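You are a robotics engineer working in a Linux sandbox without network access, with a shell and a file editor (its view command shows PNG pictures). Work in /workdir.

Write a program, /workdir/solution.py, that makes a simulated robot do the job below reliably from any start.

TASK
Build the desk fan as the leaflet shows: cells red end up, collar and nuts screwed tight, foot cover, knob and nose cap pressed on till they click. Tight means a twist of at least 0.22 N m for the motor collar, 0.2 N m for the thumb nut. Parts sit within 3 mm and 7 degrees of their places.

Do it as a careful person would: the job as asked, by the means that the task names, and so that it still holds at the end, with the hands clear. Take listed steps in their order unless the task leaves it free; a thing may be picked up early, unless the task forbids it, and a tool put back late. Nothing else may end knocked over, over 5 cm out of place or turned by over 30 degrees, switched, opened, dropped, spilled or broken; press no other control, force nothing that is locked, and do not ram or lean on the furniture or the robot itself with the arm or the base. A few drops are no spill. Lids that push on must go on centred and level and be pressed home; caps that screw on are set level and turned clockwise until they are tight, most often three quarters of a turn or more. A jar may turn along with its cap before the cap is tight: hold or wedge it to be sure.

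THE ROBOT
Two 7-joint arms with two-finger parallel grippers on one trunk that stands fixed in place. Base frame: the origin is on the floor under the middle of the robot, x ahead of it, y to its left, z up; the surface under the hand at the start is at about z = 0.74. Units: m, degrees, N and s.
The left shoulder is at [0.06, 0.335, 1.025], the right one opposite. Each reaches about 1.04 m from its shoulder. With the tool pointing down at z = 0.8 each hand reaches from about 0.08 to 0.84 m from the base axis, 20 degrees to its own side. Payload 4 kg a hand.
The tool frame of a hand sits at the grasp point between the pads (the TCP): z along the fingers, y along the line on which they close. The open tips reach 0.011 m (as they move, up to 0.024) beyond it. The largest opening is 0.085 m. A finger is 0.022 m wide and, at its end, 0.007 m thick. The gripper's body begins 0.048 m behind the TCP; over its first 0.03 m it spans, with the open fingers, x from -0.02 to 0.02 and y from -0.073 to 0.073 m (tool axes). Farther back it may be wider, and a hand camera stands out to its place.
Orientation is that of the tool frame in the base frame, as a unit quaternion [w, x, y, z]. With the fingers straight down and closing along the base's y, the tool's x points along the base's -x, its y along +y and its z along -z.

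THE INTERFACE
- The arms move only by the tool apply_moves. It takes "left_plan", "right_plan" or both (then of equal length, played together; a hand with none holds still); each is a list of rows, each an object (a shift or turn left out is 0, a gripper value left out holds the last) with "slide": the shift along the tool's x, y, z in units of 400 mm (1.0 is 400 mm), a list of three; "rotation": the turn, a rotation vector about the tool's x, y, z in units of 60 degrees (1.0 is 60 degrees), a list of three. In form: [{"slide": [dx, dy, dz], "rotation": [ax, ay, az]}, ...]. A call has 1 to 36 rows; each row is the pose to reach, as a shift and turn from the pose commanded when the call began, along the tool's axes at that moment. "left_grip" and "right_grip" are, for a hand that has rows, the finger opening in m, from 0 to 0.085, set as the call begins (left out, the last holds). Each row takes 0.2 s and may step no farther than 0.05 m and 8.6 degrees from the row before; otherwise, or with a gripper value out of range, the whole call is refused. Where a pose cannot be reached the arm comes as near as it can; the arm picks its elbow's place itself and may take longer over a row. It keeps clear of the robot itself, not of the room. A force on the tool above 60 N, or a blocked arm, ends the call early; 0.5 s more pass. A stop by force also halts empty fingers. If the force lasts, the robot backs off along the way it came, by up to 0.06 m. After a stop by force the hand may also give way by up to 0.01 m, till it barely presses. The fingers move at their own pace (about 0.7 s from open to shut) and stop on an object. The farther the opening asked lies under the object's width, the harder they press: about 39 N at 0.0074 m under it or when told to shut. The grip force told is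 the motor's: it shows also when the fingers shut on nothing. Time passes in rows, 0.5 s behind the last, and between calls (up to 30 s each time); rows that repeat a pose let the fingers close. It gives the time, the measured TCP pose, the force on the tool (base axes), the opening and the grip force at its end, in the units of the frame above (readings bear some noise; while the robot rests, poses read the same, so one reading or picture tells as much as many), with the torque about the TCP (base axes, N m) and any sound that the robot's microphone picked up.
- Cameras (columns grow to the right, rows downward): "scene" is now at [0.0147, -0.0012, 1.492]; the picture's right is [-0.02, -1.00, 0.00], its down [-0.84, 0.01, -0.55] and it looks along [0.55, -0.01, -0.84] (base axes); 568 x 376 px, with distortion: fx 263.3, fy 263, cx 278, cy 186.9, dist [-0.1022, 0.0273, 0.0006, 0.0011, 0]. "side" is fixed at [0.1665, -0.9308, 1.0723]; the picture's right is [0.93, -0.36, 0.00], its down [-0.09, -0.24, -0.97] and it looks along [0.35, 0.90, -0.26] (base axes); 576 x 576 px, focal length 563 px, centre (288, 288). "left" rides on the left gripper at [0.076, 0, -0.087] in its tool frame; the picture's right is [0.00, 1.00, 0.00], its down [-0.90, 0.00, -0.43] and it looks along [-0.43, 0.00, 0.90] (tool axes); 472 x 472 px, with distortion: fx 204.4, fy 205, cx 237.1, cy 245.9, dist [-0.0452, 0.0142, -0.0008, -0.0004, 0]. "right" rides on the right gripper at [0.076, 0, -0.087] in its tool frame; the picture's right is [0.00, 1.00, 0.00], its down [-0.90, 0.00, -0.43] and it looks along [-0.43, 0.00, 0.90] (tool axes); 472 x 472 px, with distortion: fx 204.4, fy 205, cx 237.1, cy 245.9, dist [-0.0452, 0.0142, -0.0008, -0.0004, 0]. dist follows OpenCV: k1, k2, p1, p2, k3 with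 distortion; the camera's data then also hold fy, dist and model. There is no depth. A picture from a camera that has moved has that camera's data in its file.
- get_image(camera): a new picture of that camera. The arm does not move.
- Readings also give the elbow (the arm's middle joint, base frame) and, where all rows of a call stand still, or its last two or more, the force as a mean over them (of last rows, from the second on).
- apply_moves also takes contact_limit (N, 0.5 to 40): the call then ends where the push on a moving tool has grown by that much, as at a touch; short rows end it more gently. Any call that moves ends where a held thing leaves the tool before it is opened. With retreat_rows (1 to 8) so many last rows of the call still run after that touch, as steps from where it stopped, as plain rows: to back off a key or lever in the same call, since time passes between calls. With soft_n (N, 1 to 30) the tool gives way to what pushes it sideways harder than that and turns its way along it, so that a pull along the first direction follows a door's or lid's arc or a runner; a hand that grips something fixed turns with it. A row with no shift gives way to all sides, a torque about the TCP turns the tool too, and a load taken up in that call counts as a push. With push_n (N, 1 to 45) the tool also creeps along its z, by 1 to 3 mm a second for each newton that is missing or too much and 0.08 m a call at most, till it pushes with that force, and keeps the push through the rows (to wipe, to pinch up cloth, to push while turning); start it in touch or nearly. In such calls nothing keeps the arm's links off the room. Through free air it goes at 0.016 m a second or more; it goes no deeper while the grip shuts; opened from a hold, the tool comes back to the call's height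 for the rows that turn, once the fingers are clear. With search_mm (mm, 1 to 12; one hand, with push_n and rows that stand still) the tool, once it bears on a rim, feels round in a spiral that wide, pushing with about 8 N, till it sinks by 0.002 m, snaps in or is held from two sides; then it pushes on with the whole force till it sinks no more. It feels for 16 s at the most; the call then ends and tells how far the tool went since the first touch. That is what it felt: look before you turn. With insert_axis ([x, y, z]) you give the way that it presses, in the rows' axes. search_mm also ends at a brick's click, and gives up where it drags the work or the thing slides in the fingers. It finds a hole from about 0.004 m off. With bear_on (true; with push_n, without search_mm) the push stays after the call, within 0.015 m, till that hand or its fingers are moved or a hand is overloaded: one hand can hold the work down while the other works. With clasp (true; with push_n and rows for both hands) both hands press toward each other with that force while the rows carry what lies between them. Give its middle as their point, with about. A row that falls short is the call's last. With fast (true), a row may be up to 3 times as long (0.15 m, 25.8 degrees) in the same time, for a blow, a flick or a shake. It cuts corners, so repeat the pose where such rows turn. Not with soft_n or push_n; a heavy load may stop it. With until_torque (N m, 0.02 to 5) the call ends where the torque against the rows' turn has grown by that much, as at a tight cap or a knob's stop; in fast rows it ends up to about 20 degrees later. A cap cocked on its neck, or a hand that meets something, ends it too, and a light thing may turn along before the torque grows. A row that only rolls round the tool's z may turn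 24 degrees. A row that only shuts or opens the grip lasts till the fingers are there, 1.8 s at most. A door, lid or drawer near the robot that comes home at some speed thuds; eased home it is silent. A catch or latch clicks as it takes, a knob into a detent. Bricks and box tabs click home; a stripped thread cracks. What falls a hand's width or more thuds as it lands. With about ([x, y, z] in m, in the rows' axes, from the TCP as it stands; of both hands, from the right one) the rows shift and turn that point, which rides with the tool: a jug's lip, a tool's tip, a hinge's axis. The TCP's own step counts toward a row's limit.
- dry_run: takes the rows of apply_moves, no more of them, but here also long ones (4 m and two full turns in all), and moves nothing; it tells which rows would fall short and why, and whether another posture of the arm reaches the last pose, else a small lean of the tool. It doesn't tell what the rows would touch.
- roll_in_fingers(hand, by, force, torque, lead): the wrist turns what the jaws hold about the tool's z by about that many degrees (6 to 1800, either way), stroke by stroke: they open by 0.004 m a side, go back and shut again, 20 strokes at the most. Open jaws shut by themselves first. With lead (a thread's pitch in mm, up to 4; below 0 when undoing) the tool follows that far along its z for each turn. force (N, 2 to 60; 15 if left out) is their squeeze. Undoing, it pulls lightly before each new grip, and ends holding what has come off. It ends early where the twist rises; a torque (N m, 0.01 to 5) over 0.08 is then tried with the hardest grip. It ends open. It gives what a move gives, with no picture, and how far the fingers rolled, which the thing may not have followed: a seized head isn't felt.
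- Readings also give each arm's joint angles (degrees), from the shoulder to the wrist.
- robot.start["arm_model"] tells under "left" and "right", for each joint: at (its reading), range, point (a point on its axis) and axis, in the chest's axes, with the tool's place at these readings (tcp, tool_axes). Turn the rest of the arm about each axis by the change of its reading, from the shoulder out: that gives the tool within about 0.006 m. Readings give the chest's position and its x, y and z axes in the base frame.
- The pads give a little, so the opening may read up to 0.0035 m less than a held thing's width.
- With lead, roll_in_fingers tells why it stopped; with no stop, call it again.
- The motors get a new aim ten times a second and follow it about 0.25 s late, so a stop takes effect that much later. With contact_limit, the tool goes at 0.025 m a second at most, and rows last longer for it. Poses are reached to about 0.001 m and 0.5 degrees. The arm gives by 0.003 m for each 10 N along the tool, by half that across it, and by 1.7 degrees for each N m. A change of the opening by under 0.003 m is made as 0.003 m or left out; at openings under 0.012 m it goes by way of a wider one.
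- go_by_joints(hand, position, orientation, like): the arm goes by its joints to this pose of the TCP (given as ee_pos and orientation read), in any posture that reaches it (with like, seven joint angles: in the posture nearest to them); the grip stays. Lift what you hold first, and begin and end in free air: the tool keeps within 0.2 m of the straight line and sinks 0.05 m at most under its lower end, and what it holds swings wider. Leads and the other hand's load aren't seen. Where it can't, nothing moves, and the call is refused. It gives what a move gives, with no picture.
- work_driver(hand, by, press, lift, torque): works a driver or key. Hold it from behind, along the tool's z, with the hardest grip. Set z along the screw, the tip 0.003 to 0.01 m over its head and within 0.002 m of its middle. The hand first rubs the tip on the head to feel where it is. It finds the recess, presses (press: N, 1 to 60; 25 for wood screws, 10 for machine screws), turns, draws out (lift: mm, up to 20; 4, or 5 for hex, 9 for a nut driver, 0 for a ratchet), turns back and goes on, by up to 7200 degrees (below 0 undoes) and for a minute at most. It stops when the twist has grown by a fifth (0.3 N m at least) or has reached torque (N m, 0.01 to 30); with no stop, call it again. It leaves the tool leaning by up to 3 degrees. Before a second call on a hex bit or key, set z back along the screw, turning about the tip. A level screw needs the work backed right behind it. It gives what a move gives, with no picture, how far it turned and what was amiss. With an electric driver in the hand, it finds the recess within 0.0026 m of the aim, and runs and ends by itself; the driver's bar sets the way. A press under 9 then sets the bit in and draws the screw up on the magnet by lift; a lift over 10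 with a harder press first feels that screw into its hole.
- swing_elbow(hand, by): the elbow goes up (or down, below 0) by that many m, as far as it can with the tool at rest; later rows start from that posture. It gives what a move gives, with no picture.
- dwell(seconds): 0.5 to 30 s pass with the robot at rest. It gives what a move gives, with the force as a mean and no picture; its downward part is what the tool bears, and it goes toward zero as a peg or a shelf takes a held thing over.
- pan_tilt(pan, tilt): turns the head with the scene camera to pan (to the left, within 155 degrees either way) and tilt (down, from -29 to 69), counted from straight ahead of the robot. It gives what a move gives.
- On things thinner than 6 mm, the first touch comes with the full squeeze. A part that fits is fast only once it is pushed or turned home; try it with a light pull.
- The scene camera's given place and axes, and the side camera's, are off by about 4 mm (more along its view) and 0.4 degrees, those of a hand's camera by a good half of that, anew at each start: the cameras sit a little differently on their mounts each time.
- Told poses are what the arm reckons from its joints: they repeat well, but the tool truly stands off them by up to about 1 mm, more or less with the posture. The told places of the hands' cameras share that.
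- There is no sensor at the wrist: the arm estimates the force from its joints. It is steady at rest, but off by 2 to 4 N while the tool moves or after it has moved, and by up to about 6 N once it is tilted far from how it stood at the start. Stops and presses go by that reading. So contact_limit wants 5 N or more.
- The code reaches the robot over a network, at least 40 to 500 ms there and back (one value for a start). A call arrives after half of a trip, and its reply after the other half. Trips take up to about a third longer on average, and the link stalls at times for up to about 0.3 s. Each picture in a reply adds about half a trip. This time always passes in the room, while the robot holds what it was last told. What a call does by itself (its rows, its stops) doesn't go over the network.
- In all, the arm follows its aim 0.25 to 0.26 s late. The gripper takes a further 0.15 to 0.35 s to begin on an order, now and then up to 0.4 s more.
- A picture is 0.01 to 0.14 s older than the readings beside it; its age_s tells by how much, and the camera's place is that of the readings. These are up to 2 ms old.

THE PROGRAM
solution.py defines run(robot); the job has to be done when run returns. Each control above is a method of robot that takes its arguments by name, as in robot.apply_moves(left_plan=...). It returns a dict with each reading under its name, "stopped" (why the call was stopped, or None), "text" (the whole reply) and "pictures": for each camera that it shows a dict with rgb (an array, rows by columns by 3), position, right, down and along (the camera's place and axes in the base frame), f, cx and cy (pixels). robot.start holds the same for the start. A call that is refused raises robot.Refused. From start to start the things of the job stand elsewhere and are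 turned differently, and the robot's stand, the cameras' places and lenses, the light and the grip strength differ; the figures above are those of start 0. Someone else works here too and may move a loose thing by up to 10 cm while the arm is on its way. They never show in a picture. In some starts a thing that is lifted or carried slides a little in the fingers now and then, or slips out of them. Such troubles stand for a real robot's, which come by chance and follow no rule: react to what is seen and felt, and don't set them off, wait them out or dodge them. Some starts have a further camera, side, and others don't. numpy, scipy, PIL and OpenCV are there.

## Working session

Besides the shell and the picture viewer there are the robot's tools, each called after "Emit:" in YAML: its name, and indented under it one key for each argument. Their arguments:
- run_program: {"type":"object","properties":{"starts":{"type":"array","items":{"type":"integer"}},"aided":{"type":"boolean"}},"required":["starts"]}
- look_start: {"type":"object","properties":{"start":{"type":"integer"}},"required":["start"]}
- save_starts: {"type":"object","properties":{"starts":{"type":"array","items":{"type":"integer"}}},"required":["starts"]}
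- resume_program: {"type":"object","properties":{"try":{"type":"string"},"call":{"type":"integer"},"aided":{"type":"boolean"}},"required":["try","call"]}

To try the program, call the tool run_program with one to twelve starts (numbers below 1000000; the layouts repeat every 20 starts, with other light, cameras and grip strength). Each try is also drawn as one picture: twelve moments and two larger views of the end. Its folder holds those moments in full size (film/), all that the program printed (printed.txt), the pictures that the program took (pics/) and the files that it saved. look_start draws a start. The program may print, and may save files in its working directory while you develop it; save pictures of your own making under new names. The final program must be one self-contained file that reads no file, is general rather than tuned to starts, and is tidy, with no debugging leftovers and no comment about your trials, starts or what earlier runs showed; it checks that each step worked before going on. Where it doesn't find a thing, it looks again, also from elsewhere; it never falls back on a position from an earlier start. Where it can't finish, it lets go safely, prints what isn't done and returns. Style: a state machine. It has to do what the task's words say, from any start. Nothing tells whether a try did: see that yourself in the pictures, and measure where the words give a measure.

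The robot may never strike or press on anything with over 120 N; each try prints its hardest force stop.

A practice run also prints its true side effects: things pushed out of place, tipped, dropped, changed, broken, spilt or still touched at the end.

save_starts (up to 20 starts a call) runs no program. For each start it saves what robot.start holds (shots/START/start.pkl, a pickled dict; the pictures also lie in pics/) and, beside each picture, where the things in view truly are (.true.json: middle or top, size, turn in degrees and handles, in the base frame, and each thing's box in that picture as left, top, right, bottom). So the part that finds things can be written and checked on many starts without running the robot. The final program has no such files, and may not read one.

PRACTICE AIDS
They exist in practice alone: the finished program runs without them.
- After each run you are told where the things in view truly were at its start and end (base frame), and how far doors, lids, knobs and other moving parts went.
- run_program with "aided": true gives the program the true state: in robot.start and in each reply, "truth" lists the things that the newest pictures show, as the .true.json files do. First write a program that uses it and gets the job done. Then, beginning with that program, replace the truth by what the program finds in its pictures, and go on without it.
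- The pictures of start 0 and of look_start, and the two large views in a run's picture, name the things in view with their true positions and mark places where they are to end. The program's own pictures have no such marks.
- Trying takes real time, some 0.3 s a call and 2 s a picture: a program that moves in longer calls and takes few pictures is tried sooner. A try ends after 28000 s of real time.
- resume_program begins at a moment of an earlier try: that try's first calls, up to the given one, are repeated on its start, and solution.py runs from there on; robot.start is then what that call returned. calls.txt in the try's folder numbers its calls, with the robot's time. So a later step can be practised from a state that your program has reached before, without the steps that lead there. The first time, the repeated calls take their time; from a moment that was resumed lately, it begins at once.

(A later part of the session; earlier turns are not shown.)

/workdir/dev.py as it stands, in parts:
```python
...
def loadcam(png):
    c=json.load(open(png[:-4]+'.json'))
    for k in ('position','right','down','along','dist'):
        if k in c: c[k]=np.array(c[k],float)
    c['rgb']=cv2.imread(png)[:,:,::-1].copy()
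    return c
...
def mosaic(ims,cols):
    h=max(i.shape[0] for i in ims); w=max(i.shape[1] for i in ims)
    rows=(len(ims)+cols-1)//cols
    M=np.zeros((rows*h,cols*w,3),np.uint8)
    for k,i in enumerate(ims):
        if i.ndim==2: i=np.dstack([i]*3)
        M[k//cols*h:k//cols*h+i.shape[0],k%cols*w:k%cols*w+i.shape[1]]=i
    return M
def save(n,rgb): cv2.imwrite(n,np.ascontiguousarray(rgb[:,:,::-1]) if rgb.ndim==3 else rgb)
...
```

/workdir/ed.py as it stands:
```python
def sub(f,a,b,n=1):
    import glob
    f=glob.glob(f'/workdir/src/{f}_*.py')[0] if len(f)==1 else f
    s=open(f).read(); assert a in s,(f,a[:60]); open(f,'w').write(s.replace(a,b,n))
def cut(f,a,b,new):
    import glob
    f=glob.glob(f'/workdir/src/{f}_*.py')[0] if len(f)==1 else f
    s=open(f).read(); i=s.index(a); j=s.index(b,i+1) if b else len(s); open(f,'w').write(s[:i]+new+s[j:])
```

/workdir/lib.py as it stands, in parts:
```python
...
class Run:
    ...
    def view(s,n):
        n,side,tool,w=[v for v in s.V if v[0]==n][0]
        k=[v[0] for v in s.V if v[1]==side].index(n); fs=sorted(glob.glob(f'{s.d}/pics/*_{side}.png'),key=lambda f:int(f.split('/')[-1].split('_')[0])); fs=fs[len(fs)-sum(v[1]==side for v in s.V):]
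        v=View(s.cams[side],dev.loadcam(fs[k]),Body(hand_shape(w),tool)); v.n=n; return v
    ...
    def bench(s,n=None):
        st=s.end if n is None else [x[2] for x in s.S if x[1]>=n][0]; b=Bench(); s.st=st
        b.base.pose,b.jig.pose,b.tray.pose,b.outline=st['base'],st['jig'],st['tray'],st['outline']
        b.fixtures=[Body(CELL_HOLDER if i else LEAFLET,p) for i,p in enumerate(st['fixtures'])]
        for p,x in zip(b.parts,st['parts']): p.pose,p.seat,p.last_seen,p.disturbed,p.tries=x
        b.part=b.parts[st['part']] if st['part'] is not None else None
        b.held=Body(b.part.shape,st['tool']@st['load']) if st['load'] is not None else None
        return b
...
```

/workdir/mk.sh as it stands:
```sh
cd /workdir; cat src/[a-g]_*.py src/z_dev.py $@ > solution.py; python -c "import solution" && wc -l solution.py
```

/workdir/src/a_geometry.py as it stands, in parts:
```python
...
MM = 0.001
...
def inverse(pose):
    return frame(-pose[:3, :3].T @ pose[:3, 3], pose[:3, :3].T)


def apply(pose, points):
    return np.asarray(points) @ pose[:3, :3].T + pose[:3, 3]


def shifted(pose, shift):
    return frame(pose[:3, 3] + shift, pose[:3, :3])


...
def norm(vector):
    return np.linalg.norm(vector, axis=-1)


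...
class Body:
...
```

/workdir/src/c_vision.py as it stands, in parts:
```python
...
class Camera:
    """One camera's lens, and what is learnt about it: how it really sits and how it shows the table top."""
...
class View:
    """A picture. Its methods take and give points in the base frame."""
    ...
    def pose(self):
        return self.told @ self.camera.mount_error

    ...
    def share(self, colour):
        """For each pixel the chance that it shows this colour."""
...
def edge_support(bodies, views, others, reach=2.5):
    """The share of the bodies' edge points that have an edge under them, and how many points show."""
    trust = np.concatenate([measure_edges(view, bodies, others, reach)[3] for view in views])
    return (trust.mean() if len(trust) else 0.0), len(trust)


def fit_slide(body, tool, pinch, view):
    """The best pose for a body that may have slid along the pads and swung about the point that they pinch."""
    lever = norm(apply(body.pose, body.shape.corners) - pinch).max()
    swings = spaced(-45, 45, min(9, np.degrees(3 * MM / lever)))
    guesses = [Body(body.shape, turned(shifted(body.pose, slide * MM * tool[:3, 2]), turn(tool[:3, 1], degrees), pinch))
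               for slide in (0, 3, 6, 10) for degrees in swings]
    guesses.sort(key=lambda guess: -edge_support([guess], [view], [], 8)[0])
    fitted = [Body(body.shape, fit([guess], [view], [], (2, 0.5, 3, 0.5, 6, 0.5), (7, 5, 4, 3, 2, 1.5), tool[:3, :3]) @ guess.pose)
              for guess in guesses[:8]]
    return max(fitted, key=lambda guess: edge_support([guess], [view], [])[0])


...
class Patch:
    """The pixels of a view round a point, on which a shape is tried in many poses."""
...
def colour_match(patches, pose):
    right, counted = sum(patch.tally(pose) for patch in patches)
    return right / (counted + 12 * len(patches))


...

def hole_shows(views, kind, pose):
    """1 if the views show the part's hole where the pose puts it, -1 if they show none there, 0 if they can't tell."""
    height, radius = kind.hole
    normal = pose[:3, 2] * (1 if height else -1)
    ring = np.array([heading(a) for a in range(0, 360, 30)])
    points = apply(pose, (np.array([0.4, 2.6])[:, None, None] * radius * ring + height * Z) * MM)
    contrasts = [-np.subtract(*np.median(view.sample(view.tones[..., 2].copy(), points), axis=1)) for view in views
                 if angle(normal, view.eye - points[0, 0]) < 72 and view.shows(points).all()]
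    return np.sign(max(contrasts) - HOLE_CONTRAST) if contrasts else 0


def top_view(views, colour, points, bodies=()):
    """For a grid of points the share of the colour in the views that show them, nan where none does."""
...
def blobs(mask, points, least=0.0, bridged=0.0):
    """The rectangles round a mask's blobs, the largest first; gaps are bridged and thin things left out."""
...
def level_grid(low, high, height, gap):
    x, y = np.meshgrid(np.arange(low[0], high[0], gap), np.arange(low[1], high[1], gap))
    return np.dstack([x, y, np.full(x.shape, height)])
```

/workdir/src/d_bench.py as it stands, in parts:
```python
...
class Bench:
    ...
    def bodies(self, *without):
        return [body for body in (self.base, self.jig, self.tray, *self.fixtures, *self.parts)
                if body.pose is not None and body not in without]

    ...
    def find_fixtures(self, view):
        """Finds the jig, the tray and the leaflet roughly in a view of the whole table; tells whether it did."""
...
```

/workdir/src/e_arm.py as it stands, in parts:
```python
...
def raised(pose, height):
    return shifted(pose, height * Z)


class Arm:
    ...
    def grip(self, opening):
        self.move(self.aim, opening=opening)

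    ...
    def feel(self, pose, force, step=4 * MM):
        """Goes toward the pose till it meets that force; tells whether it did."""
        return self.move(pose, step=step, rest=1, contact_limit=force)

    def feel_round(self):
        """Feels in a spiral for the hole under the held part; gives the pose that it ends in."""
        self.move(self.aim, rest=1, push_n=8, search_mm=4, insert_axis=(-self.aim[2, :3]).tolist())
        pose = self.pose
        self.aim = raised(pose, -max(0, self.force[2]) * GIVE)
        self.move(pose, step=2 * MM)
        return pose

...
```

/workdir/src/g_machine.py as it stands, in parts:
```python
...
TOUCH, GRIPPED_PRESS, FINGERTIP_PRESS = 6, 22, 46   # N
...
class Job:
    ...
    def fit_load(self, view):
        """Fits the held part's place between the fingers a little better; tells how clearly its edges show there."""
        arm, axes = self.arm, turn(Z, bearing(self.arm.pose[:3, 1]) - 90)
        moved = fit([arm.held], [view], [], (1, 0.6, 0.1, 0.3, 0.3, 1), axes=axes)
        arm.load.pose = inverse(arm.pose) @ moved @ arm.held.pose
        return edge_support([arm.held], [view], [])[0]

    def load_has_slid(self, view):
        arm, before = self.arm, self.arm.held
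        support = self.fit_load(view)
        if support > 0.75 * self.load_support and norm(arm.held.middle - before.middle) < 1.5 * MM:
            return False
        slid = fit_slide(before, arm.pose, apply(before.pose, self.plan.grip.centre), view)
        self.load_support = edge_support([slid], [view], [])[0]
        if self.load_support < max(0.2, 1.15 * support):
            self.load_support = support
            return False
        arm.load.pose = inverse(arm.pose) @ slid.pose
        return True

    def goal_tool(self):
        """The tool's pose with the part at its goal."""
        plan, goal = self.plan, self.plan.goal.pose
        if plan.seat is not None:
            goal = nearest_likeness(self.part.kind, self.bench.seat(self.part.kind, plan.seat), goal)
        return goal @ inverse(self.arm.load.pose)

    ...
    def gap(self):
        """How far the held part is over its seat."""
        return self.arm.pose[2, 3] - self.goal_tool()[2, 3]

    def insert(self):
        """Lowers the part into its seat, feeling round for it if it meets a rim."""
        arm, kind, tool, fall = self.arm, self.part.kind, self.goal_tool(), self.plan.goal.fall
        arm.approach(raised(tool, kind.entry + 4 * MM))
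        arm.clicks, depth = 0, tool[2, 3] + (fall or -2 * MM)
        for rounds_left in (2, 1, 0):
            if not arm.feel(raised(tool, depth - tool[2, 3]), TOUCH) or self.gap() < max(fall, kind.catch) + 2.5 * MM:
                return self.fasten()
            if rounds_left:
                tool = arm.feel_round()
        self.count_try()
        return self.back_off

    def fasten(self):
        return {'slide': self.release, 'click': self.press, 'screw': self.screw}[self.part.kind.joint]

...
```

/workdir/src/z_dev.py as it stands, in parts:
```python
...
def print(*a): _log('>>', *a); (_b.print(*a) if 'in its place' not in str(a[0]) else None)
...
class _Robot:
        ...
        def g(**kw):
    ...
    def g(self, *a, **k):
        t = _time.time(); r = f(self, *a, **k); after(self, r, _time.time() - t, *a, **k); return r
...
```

```bash
cd /workdir && cat > t5.py <<'E'
exec(open('lib.py').read())
r=Run('014_start0')
for name,n,st in r.S:
    if name in('insert',):
        b=r.bench(n); v=r.view(n); h=b.held; tool=st['tool']
        P=[Patch(v,h.shape,h.middle,1.3*h.shape.radius+.01,b.bodies())]
        G=[Body(h.shape,shifted(h.pose,s*MM*tool[:3,2])) for s in range(-6,7)]
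        c=np.array([colour_match(P,g.pose) for g in G]); e=np.array([edge_support([g],[v],[],4)[0] for g in G])
        print(b.part.kind.name[-6:].ljust(6),'c',(c*100).astype(int),'e',(e*100).astype(int),np.argmax(c)-6,np.argmax(e)-6,np.argmax(c*e)-6)
E
python t5.py
```

```text
motor  c [48 48 49 52 54 54 55 55 51 48 44 42 39] e [45 47 48 54 55 52 55 56 51 46 42 41 40] 0 1 1
collar c [70 73 75 77 78 79 78 77 75 71 68 65 62] e [20 22 25 31 37 43 51 45 37 28 24 23 21] -1 0 0
switch c [59 59 59 57 56 56 57 59 59 60 60 54 56] e [43 42 45 46 48 50 55 55 52 47 45 45 45] 3 0 1
cell   c [59 64 66 67 70 71 71 69 68 68 65 66 65] e [46 45 45 46 44 43 49 47 43 41 44 43 40] 0 0 0
cell   c [60 64 62 65 73 73 75 76 77 73 71 71 71] e [43 42 42 42 48 54 57 52 50 52 54 49 46] 2 0 0
 cover c [86 87 88 89 91 93 93 93 91 90 88 86 85] e [21 22 18 22 29 44 80 73 40 22 14 11  9] 0 0 0
d knob c [71 75 79 83 89 90 89 86 81 77 73 68 65] e [18 25 32 31 35 41 46 42 31 23 25 26 24] -1 0 0
rotor  c [72 73 73 73 74 74 74 75 75 76 76 76 77] e [14 19 24 33 49 59 65 48 29 18 15 15 15] 6 0 0
se cap c [61 64 68 70 74 77 80 80 77 75 72 71 68] e [40 38 35 38 43 59 73 57 36 24 20 18 20] 0 0 0
drum   c [84 86 88 89 91 93 93 91 89 88 86 84 83] e [34 38 39 48 51 59 76 61 51 49 38 35 32] -1 0 0
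 guard c [77 81 85 92 94 95 97 97 96 94 91 88 86] e [29 29 34 39 43 57 76 65 51 42 37 30 31] 0 0 0
bush   c [23 27 30 33 38 42 43 44 43 40 36 34 33] e [25 18 18 26 37 43 46 41 31 25 23 33 39] 1 0 0
bush   c [30 34 38 42 45 47 47 47 45 41 37 33 31] e [40 27 26 41 60 59 57 48 38 31 35 44 48] 1 -2 -1
bush   c [35 39 44 48 52 55 57 56 53 48 43 39 35] e [35 25 28 33 44 50 48 42 35 28 26 37 46] 0 -1 -1
bush   c [32 36 40 44 49 53 57 58 54 50 45 41 38] e [34 25 26 33 47 51 49 43 37 33 32 42 55] 1 6 0
mb nut c [67 70 71 73 74 75 73 70 67 65 63 61 59] e [22 28 29 28 31 36 43 32 22 19 17 19 24] -1 0 0
mb nut c [71 74 77 80 81 81 81 78 75 73 70 68 65] e [32 30 29 31 27 43 50 40 27 21 21 22 28] -2 0 0
mb nut c [69 72 73 74 75 75 74 72 70 66 63 60 58] e [20 28 31 27 32 40 41 26 21 19 17 18 22] -1 0 0
mb nut c [66 68 70 70 70 71 69 68 66 62 60 57 55] e [32 36 31 31 34 39 47 37 28 25 25 26 31] -1 0 0
```

```bash
cd /workdir && cat > p1.py <<'E'
from ed import *
sub('c',"def fit_slide(body, tool, pinch, view):","def fit_swing(body, tool, pinch, view):")
sub('c',"def hole_shows(",'''def fit_slide(body, along, view, others):
    """How far the body has slid in that direction; 0 unless the view leaves no doubt."""
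    patches = [Patch(view, body.shape, body.middle, 1.3 * body.shape.radius + 0.01, others)]
    slides = np.arange(11) * MM
    guesses = [Body(body.shape, shifted(body.pose, slide * along)) for slide in slides]
    merits = [colour_match(patches, guess.pose) * edge_support([guess], [view], [], 4)[0] for guess in guesses]
    return slides[np.argmax(merits)] * (max(merits) > max(0.12, 1.2 * merits[0], 1.05 * merits[1]))


def hole_shows(''')
cut('g',"    def load_has_slid(","    def goal_tool(",'''    def load_has_slid(self, view):
        """Follows the held part in the fingers. One that is held off its middle can swing as well as slide."""
        arm, held = self.arm, self.arm.held
        pinch = apply(held.pose, self.plan.grip.centre)
        slide = fit_slide(held, arm.pose[:3, 2], view, self.bench.bodies())
        arm.load.pose = shifted(arm.load.pose, slide * Z)
        support, before = self.fit_load(view), self.load_support
        self.load_support = support
        if support < 0.7 * before and norm(held.middle - pinch) > 12 * MM:
            swung = fit_swing(held, arm.pose, pinch, view)
            if edge_support([swung], [view], [])[0] > max(0.3, 1.4 * support):
                arm.load.pose = inverse(arm.pose) @ swung.pose
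                self.load_support = self.fit_load(view)
                return True
        return slide > 0

''')
sub('g',"""        for rounds_left in (2, 1, 0):
            if not arm.feel(raised(tool, depth - tool[2, 3]), TOUCH) or self.gap() < max(fall, kind.catch) + 2.5 * MM:
                return self.fasten()
            if rounds_left:
                tool = arm.feel_round()
""","""        caught = max(fall, kind.catch) + 2.5 * MM
        for rounds_left in (2, 1, 0):
            if not arm.feel(raised(tool, depth - tool[2, 3]), TOUCH) or self.gap() < caught:
                return self.fasten()
            if rounds_left:
                tool = arm.feel_round()
                caught = max(caught, min(kind.entry - 4 * MM, 9 * MM))
""")
E
python p1.py && sh mk.sh
```

```text
1903 solution.py
```

Emit:
run_program:
  starts: [1,2,3,4,5,6,7,10]
  aided: true

```text
start 1: the program ran to its end; ended at 570 s after 241 calls; force stops 0; side effects: desk cover is still touched; picture: runs/017_start1/film.png
truly, at the start (base frame, m): desk fan motor middle [0.574, -0.31, 0.772], turned -93.0 degrees; blue cell middle [0.64, -0.446, 0.776], turned -86.0 degrees; blue cell middle [0.639, -0.514, 0.776], turned -94.0 degrees; speed switch middle [0.642, -0.38, 0.784], turned -92.0 degrees; white fan rotor middle [0.444, 0.117, 0.75], turned -114.0 degrees; fan drum middle [0.624, 0.117, 0.768], turned -97.0 degrees; front guard middle [0.517, 0.305, 0.747], turned 3.0 degrees; orange bush middle [0.501, -0.309, 0.748], turned -89.0 degrees; orange bush middle [0.502, -0.373, 0.748], turned -87.0 degrees; orange bush middle [0.5, -0.441, 0.748], turned -92.0 degrees; orange bush middle [0.496, -0.511, 0.748], turned -92.0 degrees; motor collar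 middle [0.643, -0.308, 0.751], turned -92.0 degrees; foot cover middle [0.77, 0.33, 0.76], turned -146.0 degrees; speed knob middle [0.57, -0.442, 0.751], turned -97.0 degrees; nose cap middle [0.573, -0.379, 0.75], turned -86.0 degrees; thumb nut middle [0.433, -0.308, 0.75], turned -86.0 degrees
truly, at the end (base frame, m): desk fan motor middle [0.611, -0.09, 0.778], turned -65.0 degrees; blue cell middle [0.505, -0.125, 0.79], turned 3.0 degrees; blue cell middle [0.506, -0.053, 0.79], turned -6.0 degrees; speed switch middle [0.506, -0.089, 0.798], turned -90.0 degrees; white fan rotor middle [0.444, 0.117, 0.75], turned -114.0 degrees; fan drum middle [0.624, 0.117, 0.768], turned -97.0 degrees; front guard middle [0.586, 0.291, 0.747], turned 5.0 degrees; orange bush middle [0.501, -0.309, 0.748], turned -89.0 degrees; orange bush middle [0.502, -0.373, 0.748], turned -87.0 degrees; orange bush middle [0.5, -0.441, 0.748], turned -92.0 degrees; orange bush middle [0.496, -0.511, 0.748], turned -92.0 degrees; motor collar middle [0.611, -0.09, 0.767], turned -34.0 degrees; foot cover middle [0.358, 0.519, 1.004], turned 0.0 degrees; speed knob middle [0.569, -0.442, 0.751], turned -97.0 degrees; nose cap middle [0.573, -0.379, 0.75], turned -86.0 degrees; thumb nut middle [0.433, -0.308, 0.75], turned -86.0 degrees
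Blocked: the arm fell short
Blocked: the arm fell short
Blocked: the arm fell short
Blocked: the arm fell short
The foot cover has slid in the fingers.
Blocked: the arm fell short
Blocked: the arm fell short
Blocked: the arm fell short
Blocked: the arm fell short
The foot cover has slid in the fingers.
Blocked: the arm fell short
Giving up: the foot cover does not go into its place
Not done: foot cover, speed knob, rotor, nose cap, drum, front guard, bush, bush, bush, bush, thumb nut, thumb nut, thumb nut, thumb nut
real 756s

start 2: the program ran to its end; ended at 1504 s after 657 calls; force stops 0; side effects: none; picture: runs/017_start2/film.png
truly, at the start (base frame, m): desk fan motor middle [0.501, -0.26, 0.772], turned -98.0 degrees; blue cell middle [0.557, -0.4, 0.776], turned -90.0 degrees; blue cell middle [0.55, -0.468, 0.776], turned -98.0 degrees; speed switch middle [0.564, -0.335, 0.784], turned -96.0 degrees; white fan rotor middle [0.402, 0.105, 0.75], turned -101.0 degrees; fan drum middle [0.58, 0.087, 0.768], turned -87.0 degrees; front guard middle [0.403, 0.295, 0.747], turned -84.0 degrees; orange bush middle [0.428, -0.254, 0.748], turned -93.0 degrees; orange bush middle [0.425, -0.317, 0.748], turned -92.0 degrees; orange bush middle [0.418, -0.385, 0.748], turned -96.0 degrees; orange bush middle [0.408, -0.455, 0.748], turned -96.0 degrees; motor collar middle [0.57, -0.263, 0.751], turned -97.0 degrees; foot cover middle [0.563, 0.272, 0.76], turned -93.0 degrees; speed knob middle [0.487, -0.392, 0.751], turned -101.0 degrees; nose cap middle [0.495, -0.329, 0.75], turned -90.0 degrees; thumb nut middle [0.361, -0.248, 0.75], turned -90.0 degrees
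truly, at the end (base frame, m): desk fan motor middle [0.51, -0.09, 0.778], turned -84.0 degrees; blue cell middle [0.405, -0.053, 0.79], turned -28.0 degrees; blue cell middle [0.405, -0.125, 0.79], turned -5.0 degrees; speed switch middle [0.405, -0.089, 0.798], turned -90.0 degrees; white fan rotor middle [0.51, -0.09, 0.787], turned -115.0 degrees; fan drum middle [0.511, -0.09, 0.786], turned -90.0 degrees; front guard middle [0.51, -0.09, 0.821], turned -90.0 degrees; orange bush middle [0.57, -0.032, 0.821], turned -90.0 degrees; orange bush middle [0.569, -0.151, 0.821], turned -106.0 degrees; orange bush middle [0.451, -0.03, 0.821], turned -35.0 degrees; orange bush middle [0.45, -0.149, 0.821], turned -66.0 degrees; motor collar middle [0.51, -0.09, 0.767], turned -141.0 degrees; foot cover middle [0.405, -0.089, 0.793], turned 89.0 degrees; speed knob middle [0.405, -0.089, 0.835], turned -72.0 degrees; nose cap middle [0.51, -0.09, 0.805], turned -61.0 degrees; thumb nut middle [0.569, -0.15, 0.831], turned -150.0 degrees
The cell has slid in the fingers.
The foot cover has slid in the fingers.
The fan is built.
real 3058s

start 3: the program ran to its end; ended at 1661 s after 775 calls; force stops 0; side effects: none; picture: runs/017_start3/film.png
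truly, at the start (base frame, m): desk fan motor middle [0.624, -0.224, 0.772], turned -89.0 degrees; blue cell middle [0.701, -0.354, 0.776], turned -81.0 degrees; blue cell middle [0.706, -0.422, 0.776], turned -89.0 degrees; speed switch middle [0.698, -0.289, 0.784], turned -87.0 degrees; white fan rotor middle [0.495, 0.111, 0.75], turned -179.0 degrees; fan drum middle [0.742, 0.152, 0.768], turned -95.0 degrees; front guard middle [0.494, 0.297, 0.747], turned -15.0 degrees; orange bush middle [0.551, -0.23, 0.748], turned -84.0 degrees; orange bush middle [0.558, -0.293, 0.748], turned -83.0 degrees; orange bush middle [0.561, -0.361, 0.748], turned -87.0 degrees; orange bush middle [0.563, -0.431, 0.748], turned -87.0 degrees; motor collar middle [0.692, -0.217, 0.751], turned -88.0 degrees; foot cover middle [0.678, 0.355, 0.76], turned -168.0 degrees; speed knob middle [0.631, -0.357, 0.751], turned -92.0 degrees; nose cap middle [0.629, -0.293, 0.75], turned -81.0 degrees; thumb nut middle [0.484, -0.234, 0.75], turned -81.0 degrees
truly, at the end (base frame, m): desk fan motor middle [0.66, -0.04, 0.778], turned -71.0 degrees; blue cell middle [0.555, -0.003, 0.79], turned -6.0 degrees; blue cell middle [0.555, -0.075, 0.79], turned -13.0 degrees; speed switch middle [0.555, -0.04, 0.798], turned -90.0 degrees; white fan rotor middle [0.66, -0.04, 0.787], turned -179.0 degrees; fan drum middle [0.66, -0.04, 0.786], turned -91.0 degrees; front guard middle [0.659, -0.04, 0.821], turned -1.0 degrees; orange bush middle [0.601, 0.019, 0.821], turned -70.0 degrees; orange bush middle [0.72, 0.018, 0.821], turned -54.0 degrees; orange bush middle [0.719, -0.1, 0.821], turned -71.0 degrees; orange bush middle [0.6, -0.099, 0.821], turned -47.0 degrees; motor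 collar middle [0.66, -0.04, 0.767], turned -140.0 degrees; foot cover middle [0.555, -0.039, 0.793], turned 90.0 degrees; speed knob middle [0.555, -0.04, 0.835], turned -64.0 degrees; nose cap middle [0.66, -0.04, 0.805], turned -45.0 degrees; thumb nut middle [0.6, -0.099, 0.831], turned -112.0 degrees
The foot cover has slid in the fingers.
The fan is built.
real 3375s

start 4: the program ran to its end; ended at 23 s after 8 calls; force stops 0; side effects: none; picture: runs/017_start4/film.png
truly, at the start (base frame, m): desk fan motor middle [0.586, -0.273, 0.772], turned -98.0 degrees; blue cell middle [0.639, -0.414, 0.776], turned -91.0 degrees; blue cell middle [0.632, -0.482, 0.776], turned -99.0 degrees; speed switch middle [0.647, -0.349, 0.784], turned -97.0 degrees; white fan rotor middle [0.396, 0.082, 0.75], turned 20.0 degrees; fan drum middle [0.659, 0.116, 0.768], turned 19.0 degrees; front guard middle [0.457, 0.277, 0.747], turned 88.0 degrees; orange bush middle [0.512, -0.266, 0.748], turned -94.0 degrees; orange bush middle [0.508, -0.33, 0.748], turned -92.0 degrees; orange bush middle [0.5, -0.397, 0.748], turned -97.0 degrees; orange bush middle [0.49, -0.467, 0.748], turned -97.0 degrees; motor collar middle [0.654, -0.277, 0.751], turned -97.0 degrees; foot cover middle [0.769, 0.304, 0.76], turned 110.0 degrees; speed knob middle [0.569, -0.405, 0.751], turned -102.0 degrees; nose cap middle [0.578, -0.342, 0.75], turned -91.0 degrees; thumb nut middle [0.445, -0.259, 0.75], turned -91.0 degrees
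truly, at the end (base frame, m): desk fan motor middle [0.586, -0.273, 0.772], turned -98.0 degrees; blue cell middle [0.639, -0.414, 0.776], turned -91.0 degrees; blue cell middle [0.632, -0.482, 0.776], turned -99.0 degrees; speed switch middle [0.647, -0.349, 0.784], turned -97.0 degrees; white fan rotor middle [0.396, 0.082, 0.75], turned 20.0 degrees; fan drum middle [0.659, 0.116, 0.768], turned 19.0 degrees; front guard middle [0.457, 0.277, 0.747], turned 88.0 degrees; orange bush middle [0.512, -0.266, 0.748], turned -94.0 degrees; orange bush middle [0.508, -0.33, 0.748], turned -92.0 degrees; orange bush middle [0.5, -0.397, 0.748], turned -97.0 degrees; orange bush middle [0.49, -0.467, 0.748], turned -97.0 degrees; motor collar middle [0.654, -0.277, 0.751], turned -97.0 degrees; foot cover middle [0.769, 0.304, 0.76], turned 110.0 degrees; speed knob middle [0.569, -0.405, 0.751], turned -102.0 degrees; nose cap middle [0.578, -0.342, 0.75], turned -91.0 degrees; thumb nut middle [0.445, -0.259, 0.75], turned -91.0 degrees
Giving up: the jig and the tray are not to be seen
Not done: motor, motor collar, speed switch, cell, cell, foot cover, speed knob, rotor, nose cap, drum, front guard, bush, bush, bush, bush, thumb nut, thumb nut, thumb nut, thumb nut
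real 17s

start 5: the program ran to its end; ended at 484 s after 193 calls; force stops 0; side effects: none; picture: runs/017_start5/film.png
truly, at the start (base frame, m): desk fan motor middle [0.579, -0.246, 0.772], turned -84.0 degrees; blue cell middle [0.666, -0.369, 0.776], turned -76.0 degrees; blue cell middle [0.676, -0.436, 0.776], turned -85.0 degrees; speed switch middle [0.657, -0.304, 0.784], turned -83.0 degrees; white fan rotor middle [0.469, 0.157, 0.75], turned -107.0 degrees; fan drum middle [0.649, 0.169, 0.768], turned -87.0 degrees; front guard middle [0.503, 0.34, 0.747], turned -90.0 degrees; orange bush middle [0.506, -0.257, 0.748], turned -79.0 degrees; orange bush middle [0.518, -0.32, 0.748], turned -78.0 degrees; orange bush middle [0.527, -0.387, 0.748], turned -82.0 degrees; orange bush middle [0.535, -0.457, 0.748], turned -82.0 degrees; motor collar middle [0.646, -0.233, 0.751], turned -83.0 degrees; foot cover middle [0.662, 0.337, 0.76], turned -147.0 degrees; speed knob middle [0.596, -0.377, 0.751], turned -87.0 degrees; nose cap middle [0.589, -0.314, 0.75], turned -77.0 degrees; thumb nut middle [0.439, -0.267, 0.75], turned -76.0 degrees
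truly, at the end (base frame, m): desk fan motor middle [0.611, -0.04, 0.778], turned -71.0 degrees; blue cell middle [0.506, -0.003, 0.79], turned -2.0 degrees; blue cell middle [0.505, -0.075, 0.79], turned 5.0 degrees; speed switch middle [0.506, -0.04, 0.798], turned -91.0 degrees; white fan rotor middle [0.469, 0.157, 0.75], turned -107.0 degrees; fan drum middle [0.649, 0.169, 0.768], turned -87.0 degrees; front guard middle [0.503, 0.34, 0.747], turned -90.0 degrees; orange bush middle [0.506, -0.257, 0.748], turned -79.0 degrees; orange bush middle [0.518, -0.32, 0.748], turned -78.0 degrees; orange bush middle [0.527, -0.387, 0.748], turned -82.0 degrees; orange bush middle [0.535, -0.457, 0.748], turned -82.0 degrees; motor collar middle [0.611, -0.04, 0.767], turned -44.0 degrees; foot cover middle [0.662, 0.337, 0.76], turned -147.0 degrees; speed knob middle [0.596, -0.377, 0.751], turned -87.0 degrees; nose cap middle [0.589, -0.314, 0.75], turned -77.0 degrees; thumb nut middle [0.439, -0.267, 0.75], turned -76.0 degrees
The foot cover seems to lie where the fingers cannot take it.
The foot cover seems to lie where the fingers cannot take it.
The foot cover seems to lie where the fingers cannot take it.
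The foot cover seems to lie where the fingers cannot take it.
Giving up: the foot cover does not go into its place
Not done: foot cover, speed knob, rotor, nose cap, drum, front guard, bush, bush, bush, bush, thumb nut, thumb nut, thumb nut, thumb nut
real 643s

start 6: the program ran to its end; ended at 17 s after 8 calls; force stops 0; side effects: none; picture: runs/017_start6/film.png
truly, at the start (base frame, m): desk fan motor middle [0.673, -0.26, 0.772], turned -89.0 degrees; blue cell middle [0.748, -0.391, 0.776], turned -82.0 degrees; blue cell middle [0.751, -0.459, 0.776], turned -90.0 degrees; speed switch middle [0.745, -0.325, 0.784], turned -88.0 degrees; white fan rotor middle [0.482, 0.105, 0.75], turned 125.0 degrees; fan drum middle [0.745, 0.107, 0.768], turned -105.0 degrees; front guard middle [0.522, 0.301, 0.747], turned -20.0 degrees; orange bush middle [0.6, -0.264, 0.748], turned -85.0 degrees; orange bush middle [0.605, -0.328, 0.748], turned -84.0 degrees; orange bush middle [0.608, -0.395, 0.748], turned -88.0 degrees; orange bush middle [0.609, -0.466, 0.748], turned -88.0 degrees; motor collar middle [0.741, -0.253, 0.751], turned -89.0 degrees; foot cover middle [0.765, 0.275, 0.76], turned 89.0 degrees; speed knob middle [0.677, -0.392, 0.751], turned -93.0 degrees; nose cap middle [0.676, -0.329, 0.75], turned -82.0 degrees; thumb nut middle [0.532, -0.268, 0.75], turned -82.0 degrees
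truly, at the end (base frame, m): desk fan motor middle [0.673, -0.26, 0.772], turned -89.0 degrees; blue cell middle [0.748, -0.391, 0.776], turned -82.0 degrees; blue cell middle [0.751, -0.459, 0.776], turned -90.0 degrees; speed switch middle [0.745, -0.325, 0.784], turned -88.0 degrees; white fan rotor middle [0.482, 0.105, 0.75], turned 125.0 degrees; fan drum middle [0.745, 0.107, 0.768], turned -105.0 degrees; front guard middle [0.522, 0.301, 0.747], turned -20.0 degrees; orange bush middle [0.6, -0.264, 0.748], turned -85.0 degrees; orange bush middle [0.605, -0.328, 0.748], turned -84.0 degrees; orange bush middle [0.608, -0.395, 0.748], turned -88.0 degrees; orange bush middle [0.609, -0.466, 0.748], turned -88.0 degrees; motor collar middle [0.741, -0.253, 0.751], turned -89.0 degrees; foot cover middle [0.765, 0.275, 0.76], turned 89.0 degrees; speed knob middle [0.677, -0.392, 0.751], turned -93.0 degrees; nose cap middle [0.676, -0.329, 0.75], turned -82.0 degrees; thumb nut middle [0.532, -0.268, 0.75], turned -82.0 degrees
Giving up: the jig and the tray are not to be seen
Not done: motor, motor collar, speed switch, cell, cell, foot cover, speed knob, rotor, nose cap, drum, front guard, bush, bush, bush, bush, thumb nut, thumb nut, thumb nut, thumb nut
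real 14s

start 7: the program ran to its end; ended at 1693 s after 752 calls; force stops 0; side effects: none; picture: runs/017_start7/film.png
truly, at the start (base frame, m): desk fan motor middle [0.687, -0.354, 0.772], turned -92.0 degrees; blue cell middle [0.755, -0.489, 0.776], turned -85.0 degrees; blue cell middle [0.756, -0.557, 0.776], turned -93.0 degrees; speed switch middle [0.757, -0.423, 0.784], turned -91.0 degrees; white fan rotor middle [0.519, 0.006, 0.75], turned -80.0 degrees; fan drum middle [0.686, 0.007, 0.768], turned -85.0 degrees; front guard middle [0.493, 0.191, 0.747], turned 108.0 degrees; orange bush middle [0.614, -0.355, 0.748], turned -88.0 degrees; orange bush middle [0.616, -0.419, 0.748], turned -86.0 degrees; orange bush middle [0.616, -0.486, 0.748], turned -91.0 degrees; orange bush middle [0.613, -0.557, 0.748], turned -91.0 degrees; motor collar middle [0.756, -0.351, 0.751], turned -91.0 degrees; foot cover middle [0.758, 0.249, 0.76], turned 12.0 degrees; speed knob middle [0.685, -0.487, 0.751], turned -96.0 degrees; nose cap middle [0.687, -0.424, 0.75], turned -85.0 degrees; thumb nut middle [0.546, -0.355, 0.75], turned -85.0 degrees
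truly, at the end (base frame, m): desk fan motor middle [0.66, -0.19, 0.778], turned -79.0 degrees; blue cell middle [0.555, -0.153, 0.79], turned 5.0 degrees; blue cell middle [0.555, -0.225, 0.79], turned -152.0 degrees; speed switch middle [0.555, -0.189, 0.798], turned -90.0 degrees; white fan rotor middle [0.66, -0.19, 0.787], turned -105.0 degrees; fan drum middle [0.66, -0.19, 0.786], turned -90.0 degrees; front guard middle [0.66, -0.19, 0.821], turned 89.0 degrees; orange bush middle [0.719, -0.25, 0.821], turned -87.0 degrees; orange bush middle [0.6, -0.25, 0.821], turned -51.0 degrees; orange bush middle [0.72, -0.131, 0.821], turned -59.0 degrees; orange bush middle [0.601, -0.131, 0.821], turned -60.0 degrees; motor collar middle [0.66, -0.19, 0.767], turned -42.0 degrees; foot cover middle [0.555, -0.189, 0.793], turned -91.0 degrees; speed knob middle [0.555, -0.189, 0.835], turned -65.0 degrees; nose cap middle [0.66, -0.19, 0.805], turned -56.0 degrees; thumb nut middle [0.6, -0.249, 0.831], turned -117.0 degrees
The foot cover has slid in the fingers.
The foot cover has slid in the fingers.
The fan is built.
real 3260s

start 10: the program ran to its end; ended at 1636 s after 674 calls; force stops 0; side effects: none; picture: runs/017_start10/film.png
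truly, at the start (base frame, m): desk fan motor middle [0.627, -0.319, 0.772], turned -86.0 degrees; blue cell middle [0.708, -0.446, 0.776], turned -79.0 degrees; blue cell middle [0.715, -0.513, 0.776], turned -87.0 degrees; speed switch middle [0.702, -0.38, 0.784], turned -85.0 degrees; white fan rotor middle [0.487, 0.029, 0.75], turned 17.0 degrees; fan drum middle [0.71, 0.098, 0.768], turned 78.0 degrees; front guard middle [0.501, 0.302, 0.747], turned 172.0 degrees; orange bush middle [0.554, -0.327, 0.748], turned -82.0 degrees; orange bush middle [0.562, -0.39, 0.748], turned -81.0 degrees; orange bush middle [0.569, -0.458, 0.748], turned -85.0 degrees; orange bush middle [0.573, -0.528, 0.748], turned -85.0 degrees; motor collar middle [0.694, -0.309, 0.751], turned -86.0 degrees; foot cover middle [0.902, 0.246, 0.76], turned -172.0 degrees; speed knob middle [0.638, -0.451, 0.751], turned -90.0 degrees; nose cap middle [0.633, -0.388, 0.75], turned -79.0 degrees; thumb nut middle [0.486, -0.334, 0.75], turned -79.0 degrees
truly, at the end (base frame, m): desk fan motor middle [0.66, -0.141, 0.778], turned -69.0 degrees; blue cell middle [0.555, -0.104, 0.79], turned 10.0 degrees; blue cell middle [0.554, -0.176, 0.79], turned 2.0 degrees; speed switch middle [0.555, -0.14, 0.798], turned -91.0 degrees; white fan rotor middle [0.66, -0.141, 0.787], turned 3.0 degrees; fan drum middle [0.66, -0.14, 0.786], turned 89.0 degrees; front guard middle [0.66, -0.141, 0.821], turned 179.0 degrees; orange bush middle [0.6, -0.199, 0.821], turned -67.0 degrees; orange bush middle [0.719, -0.2, 0.821], turned -67.0 degrees; orange bush middle [0.72, -0.082, 0.821], turned -47.0 degrees; orange bush middle [0.601, -0.08, 0.821], turned -33.0 degrees; motor collar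 middle [0.66, -0.141, 0.767], turned -48.0 degrees; foot cover middle [0.555, -0.14, 0.793], turned 90.0 degrees; speed knob middle [0.555, -0.14, 0.835], turned -60.0 degrees; nose cap middle [0.66, -0.141, 0.805], turned -65.0 degrees; thumb nut middle [0.719, -0.2, 0.831], turned -121.0 degrees
The foot cover has slid in the fingers.
The foot cover has slid in the fingers.
The fan is built.
real 3240s
```

```bash
cd /workdir; for s in 1 5; do echo == $s; sed -n '/LOOK foot cover/,$p' runs/017_start$s/log.txt | cut -c1-250 | head -34; done; cat > t5.py <<'E'
exec(open('lib.py').read())
ims=[]
for s in (4,6):
    f=sorted(glob.glob(f'runs/017_start{s}/pics/*_scene.png'))[-3]; p=dev.loadcam(f); v=View(Camera(p),p); b=Bench()
    print(b.find_fixtures(v),b.jig.pose is not None,v.camera.table_tone)
    points = level_grid((0.2, -0.9), (1.1, 0.6), .745, 3 * MM)
    for c in ('red','tray'): print(c,[(m,sd,round(y)) for m,sd,y in blobs(top_view([v], c, points) > 0.4, points, 6 * MM, 0.03)[:3]])
    ims+=[v.rgb.astype(np.uint8),(np.dstack([v.share('red'),v.share('teal'),v.share('tray')])*255).astype(np.uint8)]
dev.save('v/a.png',dev.mosaic(ims,2))
E
python t5.py
```

```text
== 1
LOOK foot cover #163 t=380 r=546 
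   locate foot cover [750.3 357.1 759.7] t90.1 y-107 c0.94 e0.83 n454 h0 m0.78 TRUTH d=[-0.5 -1.6 -0.4] tilt 90 yaw -146.0 z [0.74, 0.78]
MAKE_PLAN foot cover #168 t=391 r=554 
   plan 2.6s left seat None cost 4.0 w69 tip [ 1.5 39.5 34.5] | lean 45 tw 52 op 83 fall 0.0 c 1.8 [750.3 357.1 759.7] t90.1 y-107 | lean 45 tw -86 op 83 fall 0.0 c 2.1 [805.8 322.5 798. ] t90.0 y-105
PICK foot cover #168 t=391 r=557 
   still True [750.2 356.9 759.7] t90.1 y-113 c0.89 e0.85 n254 h0 m0.76 TRUTH d=[-0.5 -1.7 -0.4] tilt 90 yaw -146.0 z [0.74, 0.78]
      #171 7 {'contact_limit': 8} [726.9 299.6 772.1] w 0.0851 F [1.5, 1.5, 0.2] T [-0.17, -0.03, 0.11]  
   load [0.2 0.5 4.9] [ 0.4  0.2 -0.1] w 0.0688 [  0.71 239.  ] TRUTH d=[-0.3 -1.3 -0.5] tilt 90 yaw -146.0 z [0.74, 0.78]
CARRY foot cover #174 t=404 r=568 
   load [1.2 0.3 4.1] [ 0.5  0.3 -0. ] w 0.0688 [  0.72 240.  ] TRUTH d=[-0.5 -0.9  0.5] tilt 90 yaw -71.0 z [0.753, 0.869]
PUT_DOWN foot cover #176 t=410 r=577 
      #177 6 {'contact_limit': 6} [770.  319.9 850.3] w 0.0688 F [0.4, 1.1, 2.5] T [-0.18, 0.12, 0.17]  row 6: the force on the tool changed by as much as was asked
LOOK foot cover #178 t=414 r=581 
   locate foot cover [806.8 323.  797.4] t90.4 y-105 c0.74 e0.88 n267 h-1.0 m0.55 TRUTH d=[ 0.5 -1.2 -0.8] tilt 90 yaw 165.0 z [0.74, 0.856]
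MAKE_PLAN foot cover #183 t=424 r=587 
   plan 0.1s left seat 0 cost 4.3 w40 tip [  0.  -10.6  51.2] | lean 53 tw -24 op 54 fall 0.0 c 2.4 [806.8 323.  797.4] t90.4 y-105 | lean 37 tw 117 op 54 fall 0.0 c 1.9 [506.8 -88.8 758.4] t0.0 y-0
PICK foot cover #183 t=424 r=588 
   still True [806.6 323.1 797.1] t90.2 y-105 c0.86 e0.84 n240 h0 m0.72 TRUTH d=[ 0.3 -1.1 -1. ] tilt 90 yaw 165.0 z [0.74, 0.856]
      #186 18 {'contact_limit': 8} [740.2 339.9 800. ] w 0.054 F [2.0, 2.1, -1.1] T [-0.29, 0.05, 0.03]  
   load [ 4.1  0.9 11. ] [ 0.6  0.2 -0. ] w 0.04 [  0.89 223.  ] TRUTH d=[ 0.  -0.6 -1.2] tilt 90 yaw -95.0 z [0.74, 0.856]
CARRY foot cover #189 t=436 r=598 
>> Blocked: the arm fell short
BACK_OFF foot cover #190 t=444 r=608 gap 54.7
>> Blocked: the arm fell short
BACK_OFF foot cover #191 t=445 r=611 gap 56.1
CARRY foot cover #192 t=446 r=613 
>> Blocked: the arm fell short
BACK_OFF foot cover #193 t=449 r=617 gap 47.4
>> Blocked: the arm fell short
BACK_OFF foot cover #194 t=450 r=620 gap 55.8
NEW_GOAL foot cover #195 t=452 r=622 
   plan 0.1s left seat None cost 4.3 w40 tip [ -0.8 -10.   50.6] | lean 53 tw -24 op 54 fall 0.0 c 2.4 [806.8 323.  797.4] t90.4 y-105 | lean 37 tw 64 op 54 fall 0.0 c 4.9 [692.5 281.4 740. ] t0.0 y-15
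CARRY foot cover #195 t=452 r=622 
   load [ 5.   0.8 10.3] [-0.1 -0.1 -0.8] w 0.0433 [  0.21 239.  ] TRUTH d=[ -0.1  -2.  -16.7] tilt 179 yaw 76.0 z [0.769, 0.839]
== 5
LOOK foot cover #163 t=386 r=533 
   locate foot cover [682.4 308.7 759.3] t90.0 y-158 c0.93 e0.91 n457 h1.0 m0.97 TRUTH d=[ 1.6  0.6 -0.7] tilt 90 yaw -147.0 z [0.74, 0.78]
MAKE_PLAN foot cover #168 t=397 r=542 
>> The foot cover seems to lie where the fingers cannot take it.
   plan 6.8s none
LOOK foot cover #168 t=397 r=549 
   search foot cover 5.7s: [682.3 308.9 759.1] t89.9 y-103 c0.91 e0.86 n1076 h0 m0.78 | [805.  518.2 740. ] t0.0 y0 c0.72 e0.47 n72 h0 m0.34
   locate foot cover [682.3 308.9 759.1] t89.9 y-118 c0.92 e0.87 n1076 h0 m0.79 TRUTH d=[ 1.5  0.9 -0.8] tilt 90 yaw -147.0 z [0.74, 0.78]
MAKE_PLAN foot cover #176 t=416 r=569 
>> The foot cover seems to lie where the fingers cannot take it.
   plan 5.8s none
LOOK foot cover #176 t=416 r=575 
   search foot cover 6.0s: [682.4 308.9 759.1] t89.9 y-111 c0.89 e0.84 n1077 h0 m0.75
   locate foot cover [682.4 308.9 759.1] t89.8 y-108 c0.90 e0.84 n1078 h0 m0.75 TRUTH d=[ 1.6  0.8 -0.8] tilt 90 yaw -147.0 z [0.74, 0.78]
MAKE_PLAN foot cover #184 t=440 r=598 
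>> The foot cover seems to lie where the fingers cannot take it.
   plan 6.5s none
LOOK foot cover #184 t=440 r=605 
   search foot cover 6.6s: [682.2 308.8 759.1] t90.0 y-129 c0.91 e0.77 n1078 h0 m0.70 | [804.6 528.6 798. ] t90.0 y0 c0.72 e0.47 n74 h0 m0.34
   locate foot cover [682.2 308.8 759.1] t89.9 y-116 c0.92 e0.77 n1078 h0 m0.71 TRUTH d=[ 1.4  0.7 -0.8] tilt 90 yaw -147.0 z [0.74, 0.78]
MAKE_PLAN foot cover #192 t=466 r=629 
>> The foot cover seems to lie where the fingers cannot take it.
   plan 5.9s none
LOOK foot cover #192 t=466 r=635 
>> Giving up: the foot cover does not go into its place
>> Not done: foot cover, speed knob, rotor, nose cap, drum, front guard, bush, bush, bush, bush, thumb nut, thumb nut, thumb nut, thumb nut
>> real 643s
False True [-0.08  0.06  4.75]
red [(array([ 0.59, -0.1 ]), array([0.25, 0.19]), 0), (array([ 0.85, -0.81]), array([0.19, 0.12]), 56), (array([ 0.53, -0.83]), array([0.15, 0.15]), 0)]
tray [(array([ 0.45, -0.37]), array([0.5 , 1.06]), 0), (array([0.3 , 0.35]), array([0.43, 0.31]), 64), (array([ 0.95, -0.7 ]), array([0.39, 0.3 ]), 90)]
False False [-0.02 -0.07  5.11]
red [(array([ 0.64, -0.09]), array([0.19, 0.23]), 90), (array([ 0.93, -0.8 ]), array([0.21, 0.12]), 86), (array([ 0.94, -0.61]), array([0.08, 0.09]), 45)]
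tray [(array([ 0.39, -0.06]), array([0.07, 0.01]), 90), (array([ 0.61, -0.26]), array([0.02, 0.02]), 45), (array([ 0.62, -0.46]), array([0.01, 0.02]), 45)]
```

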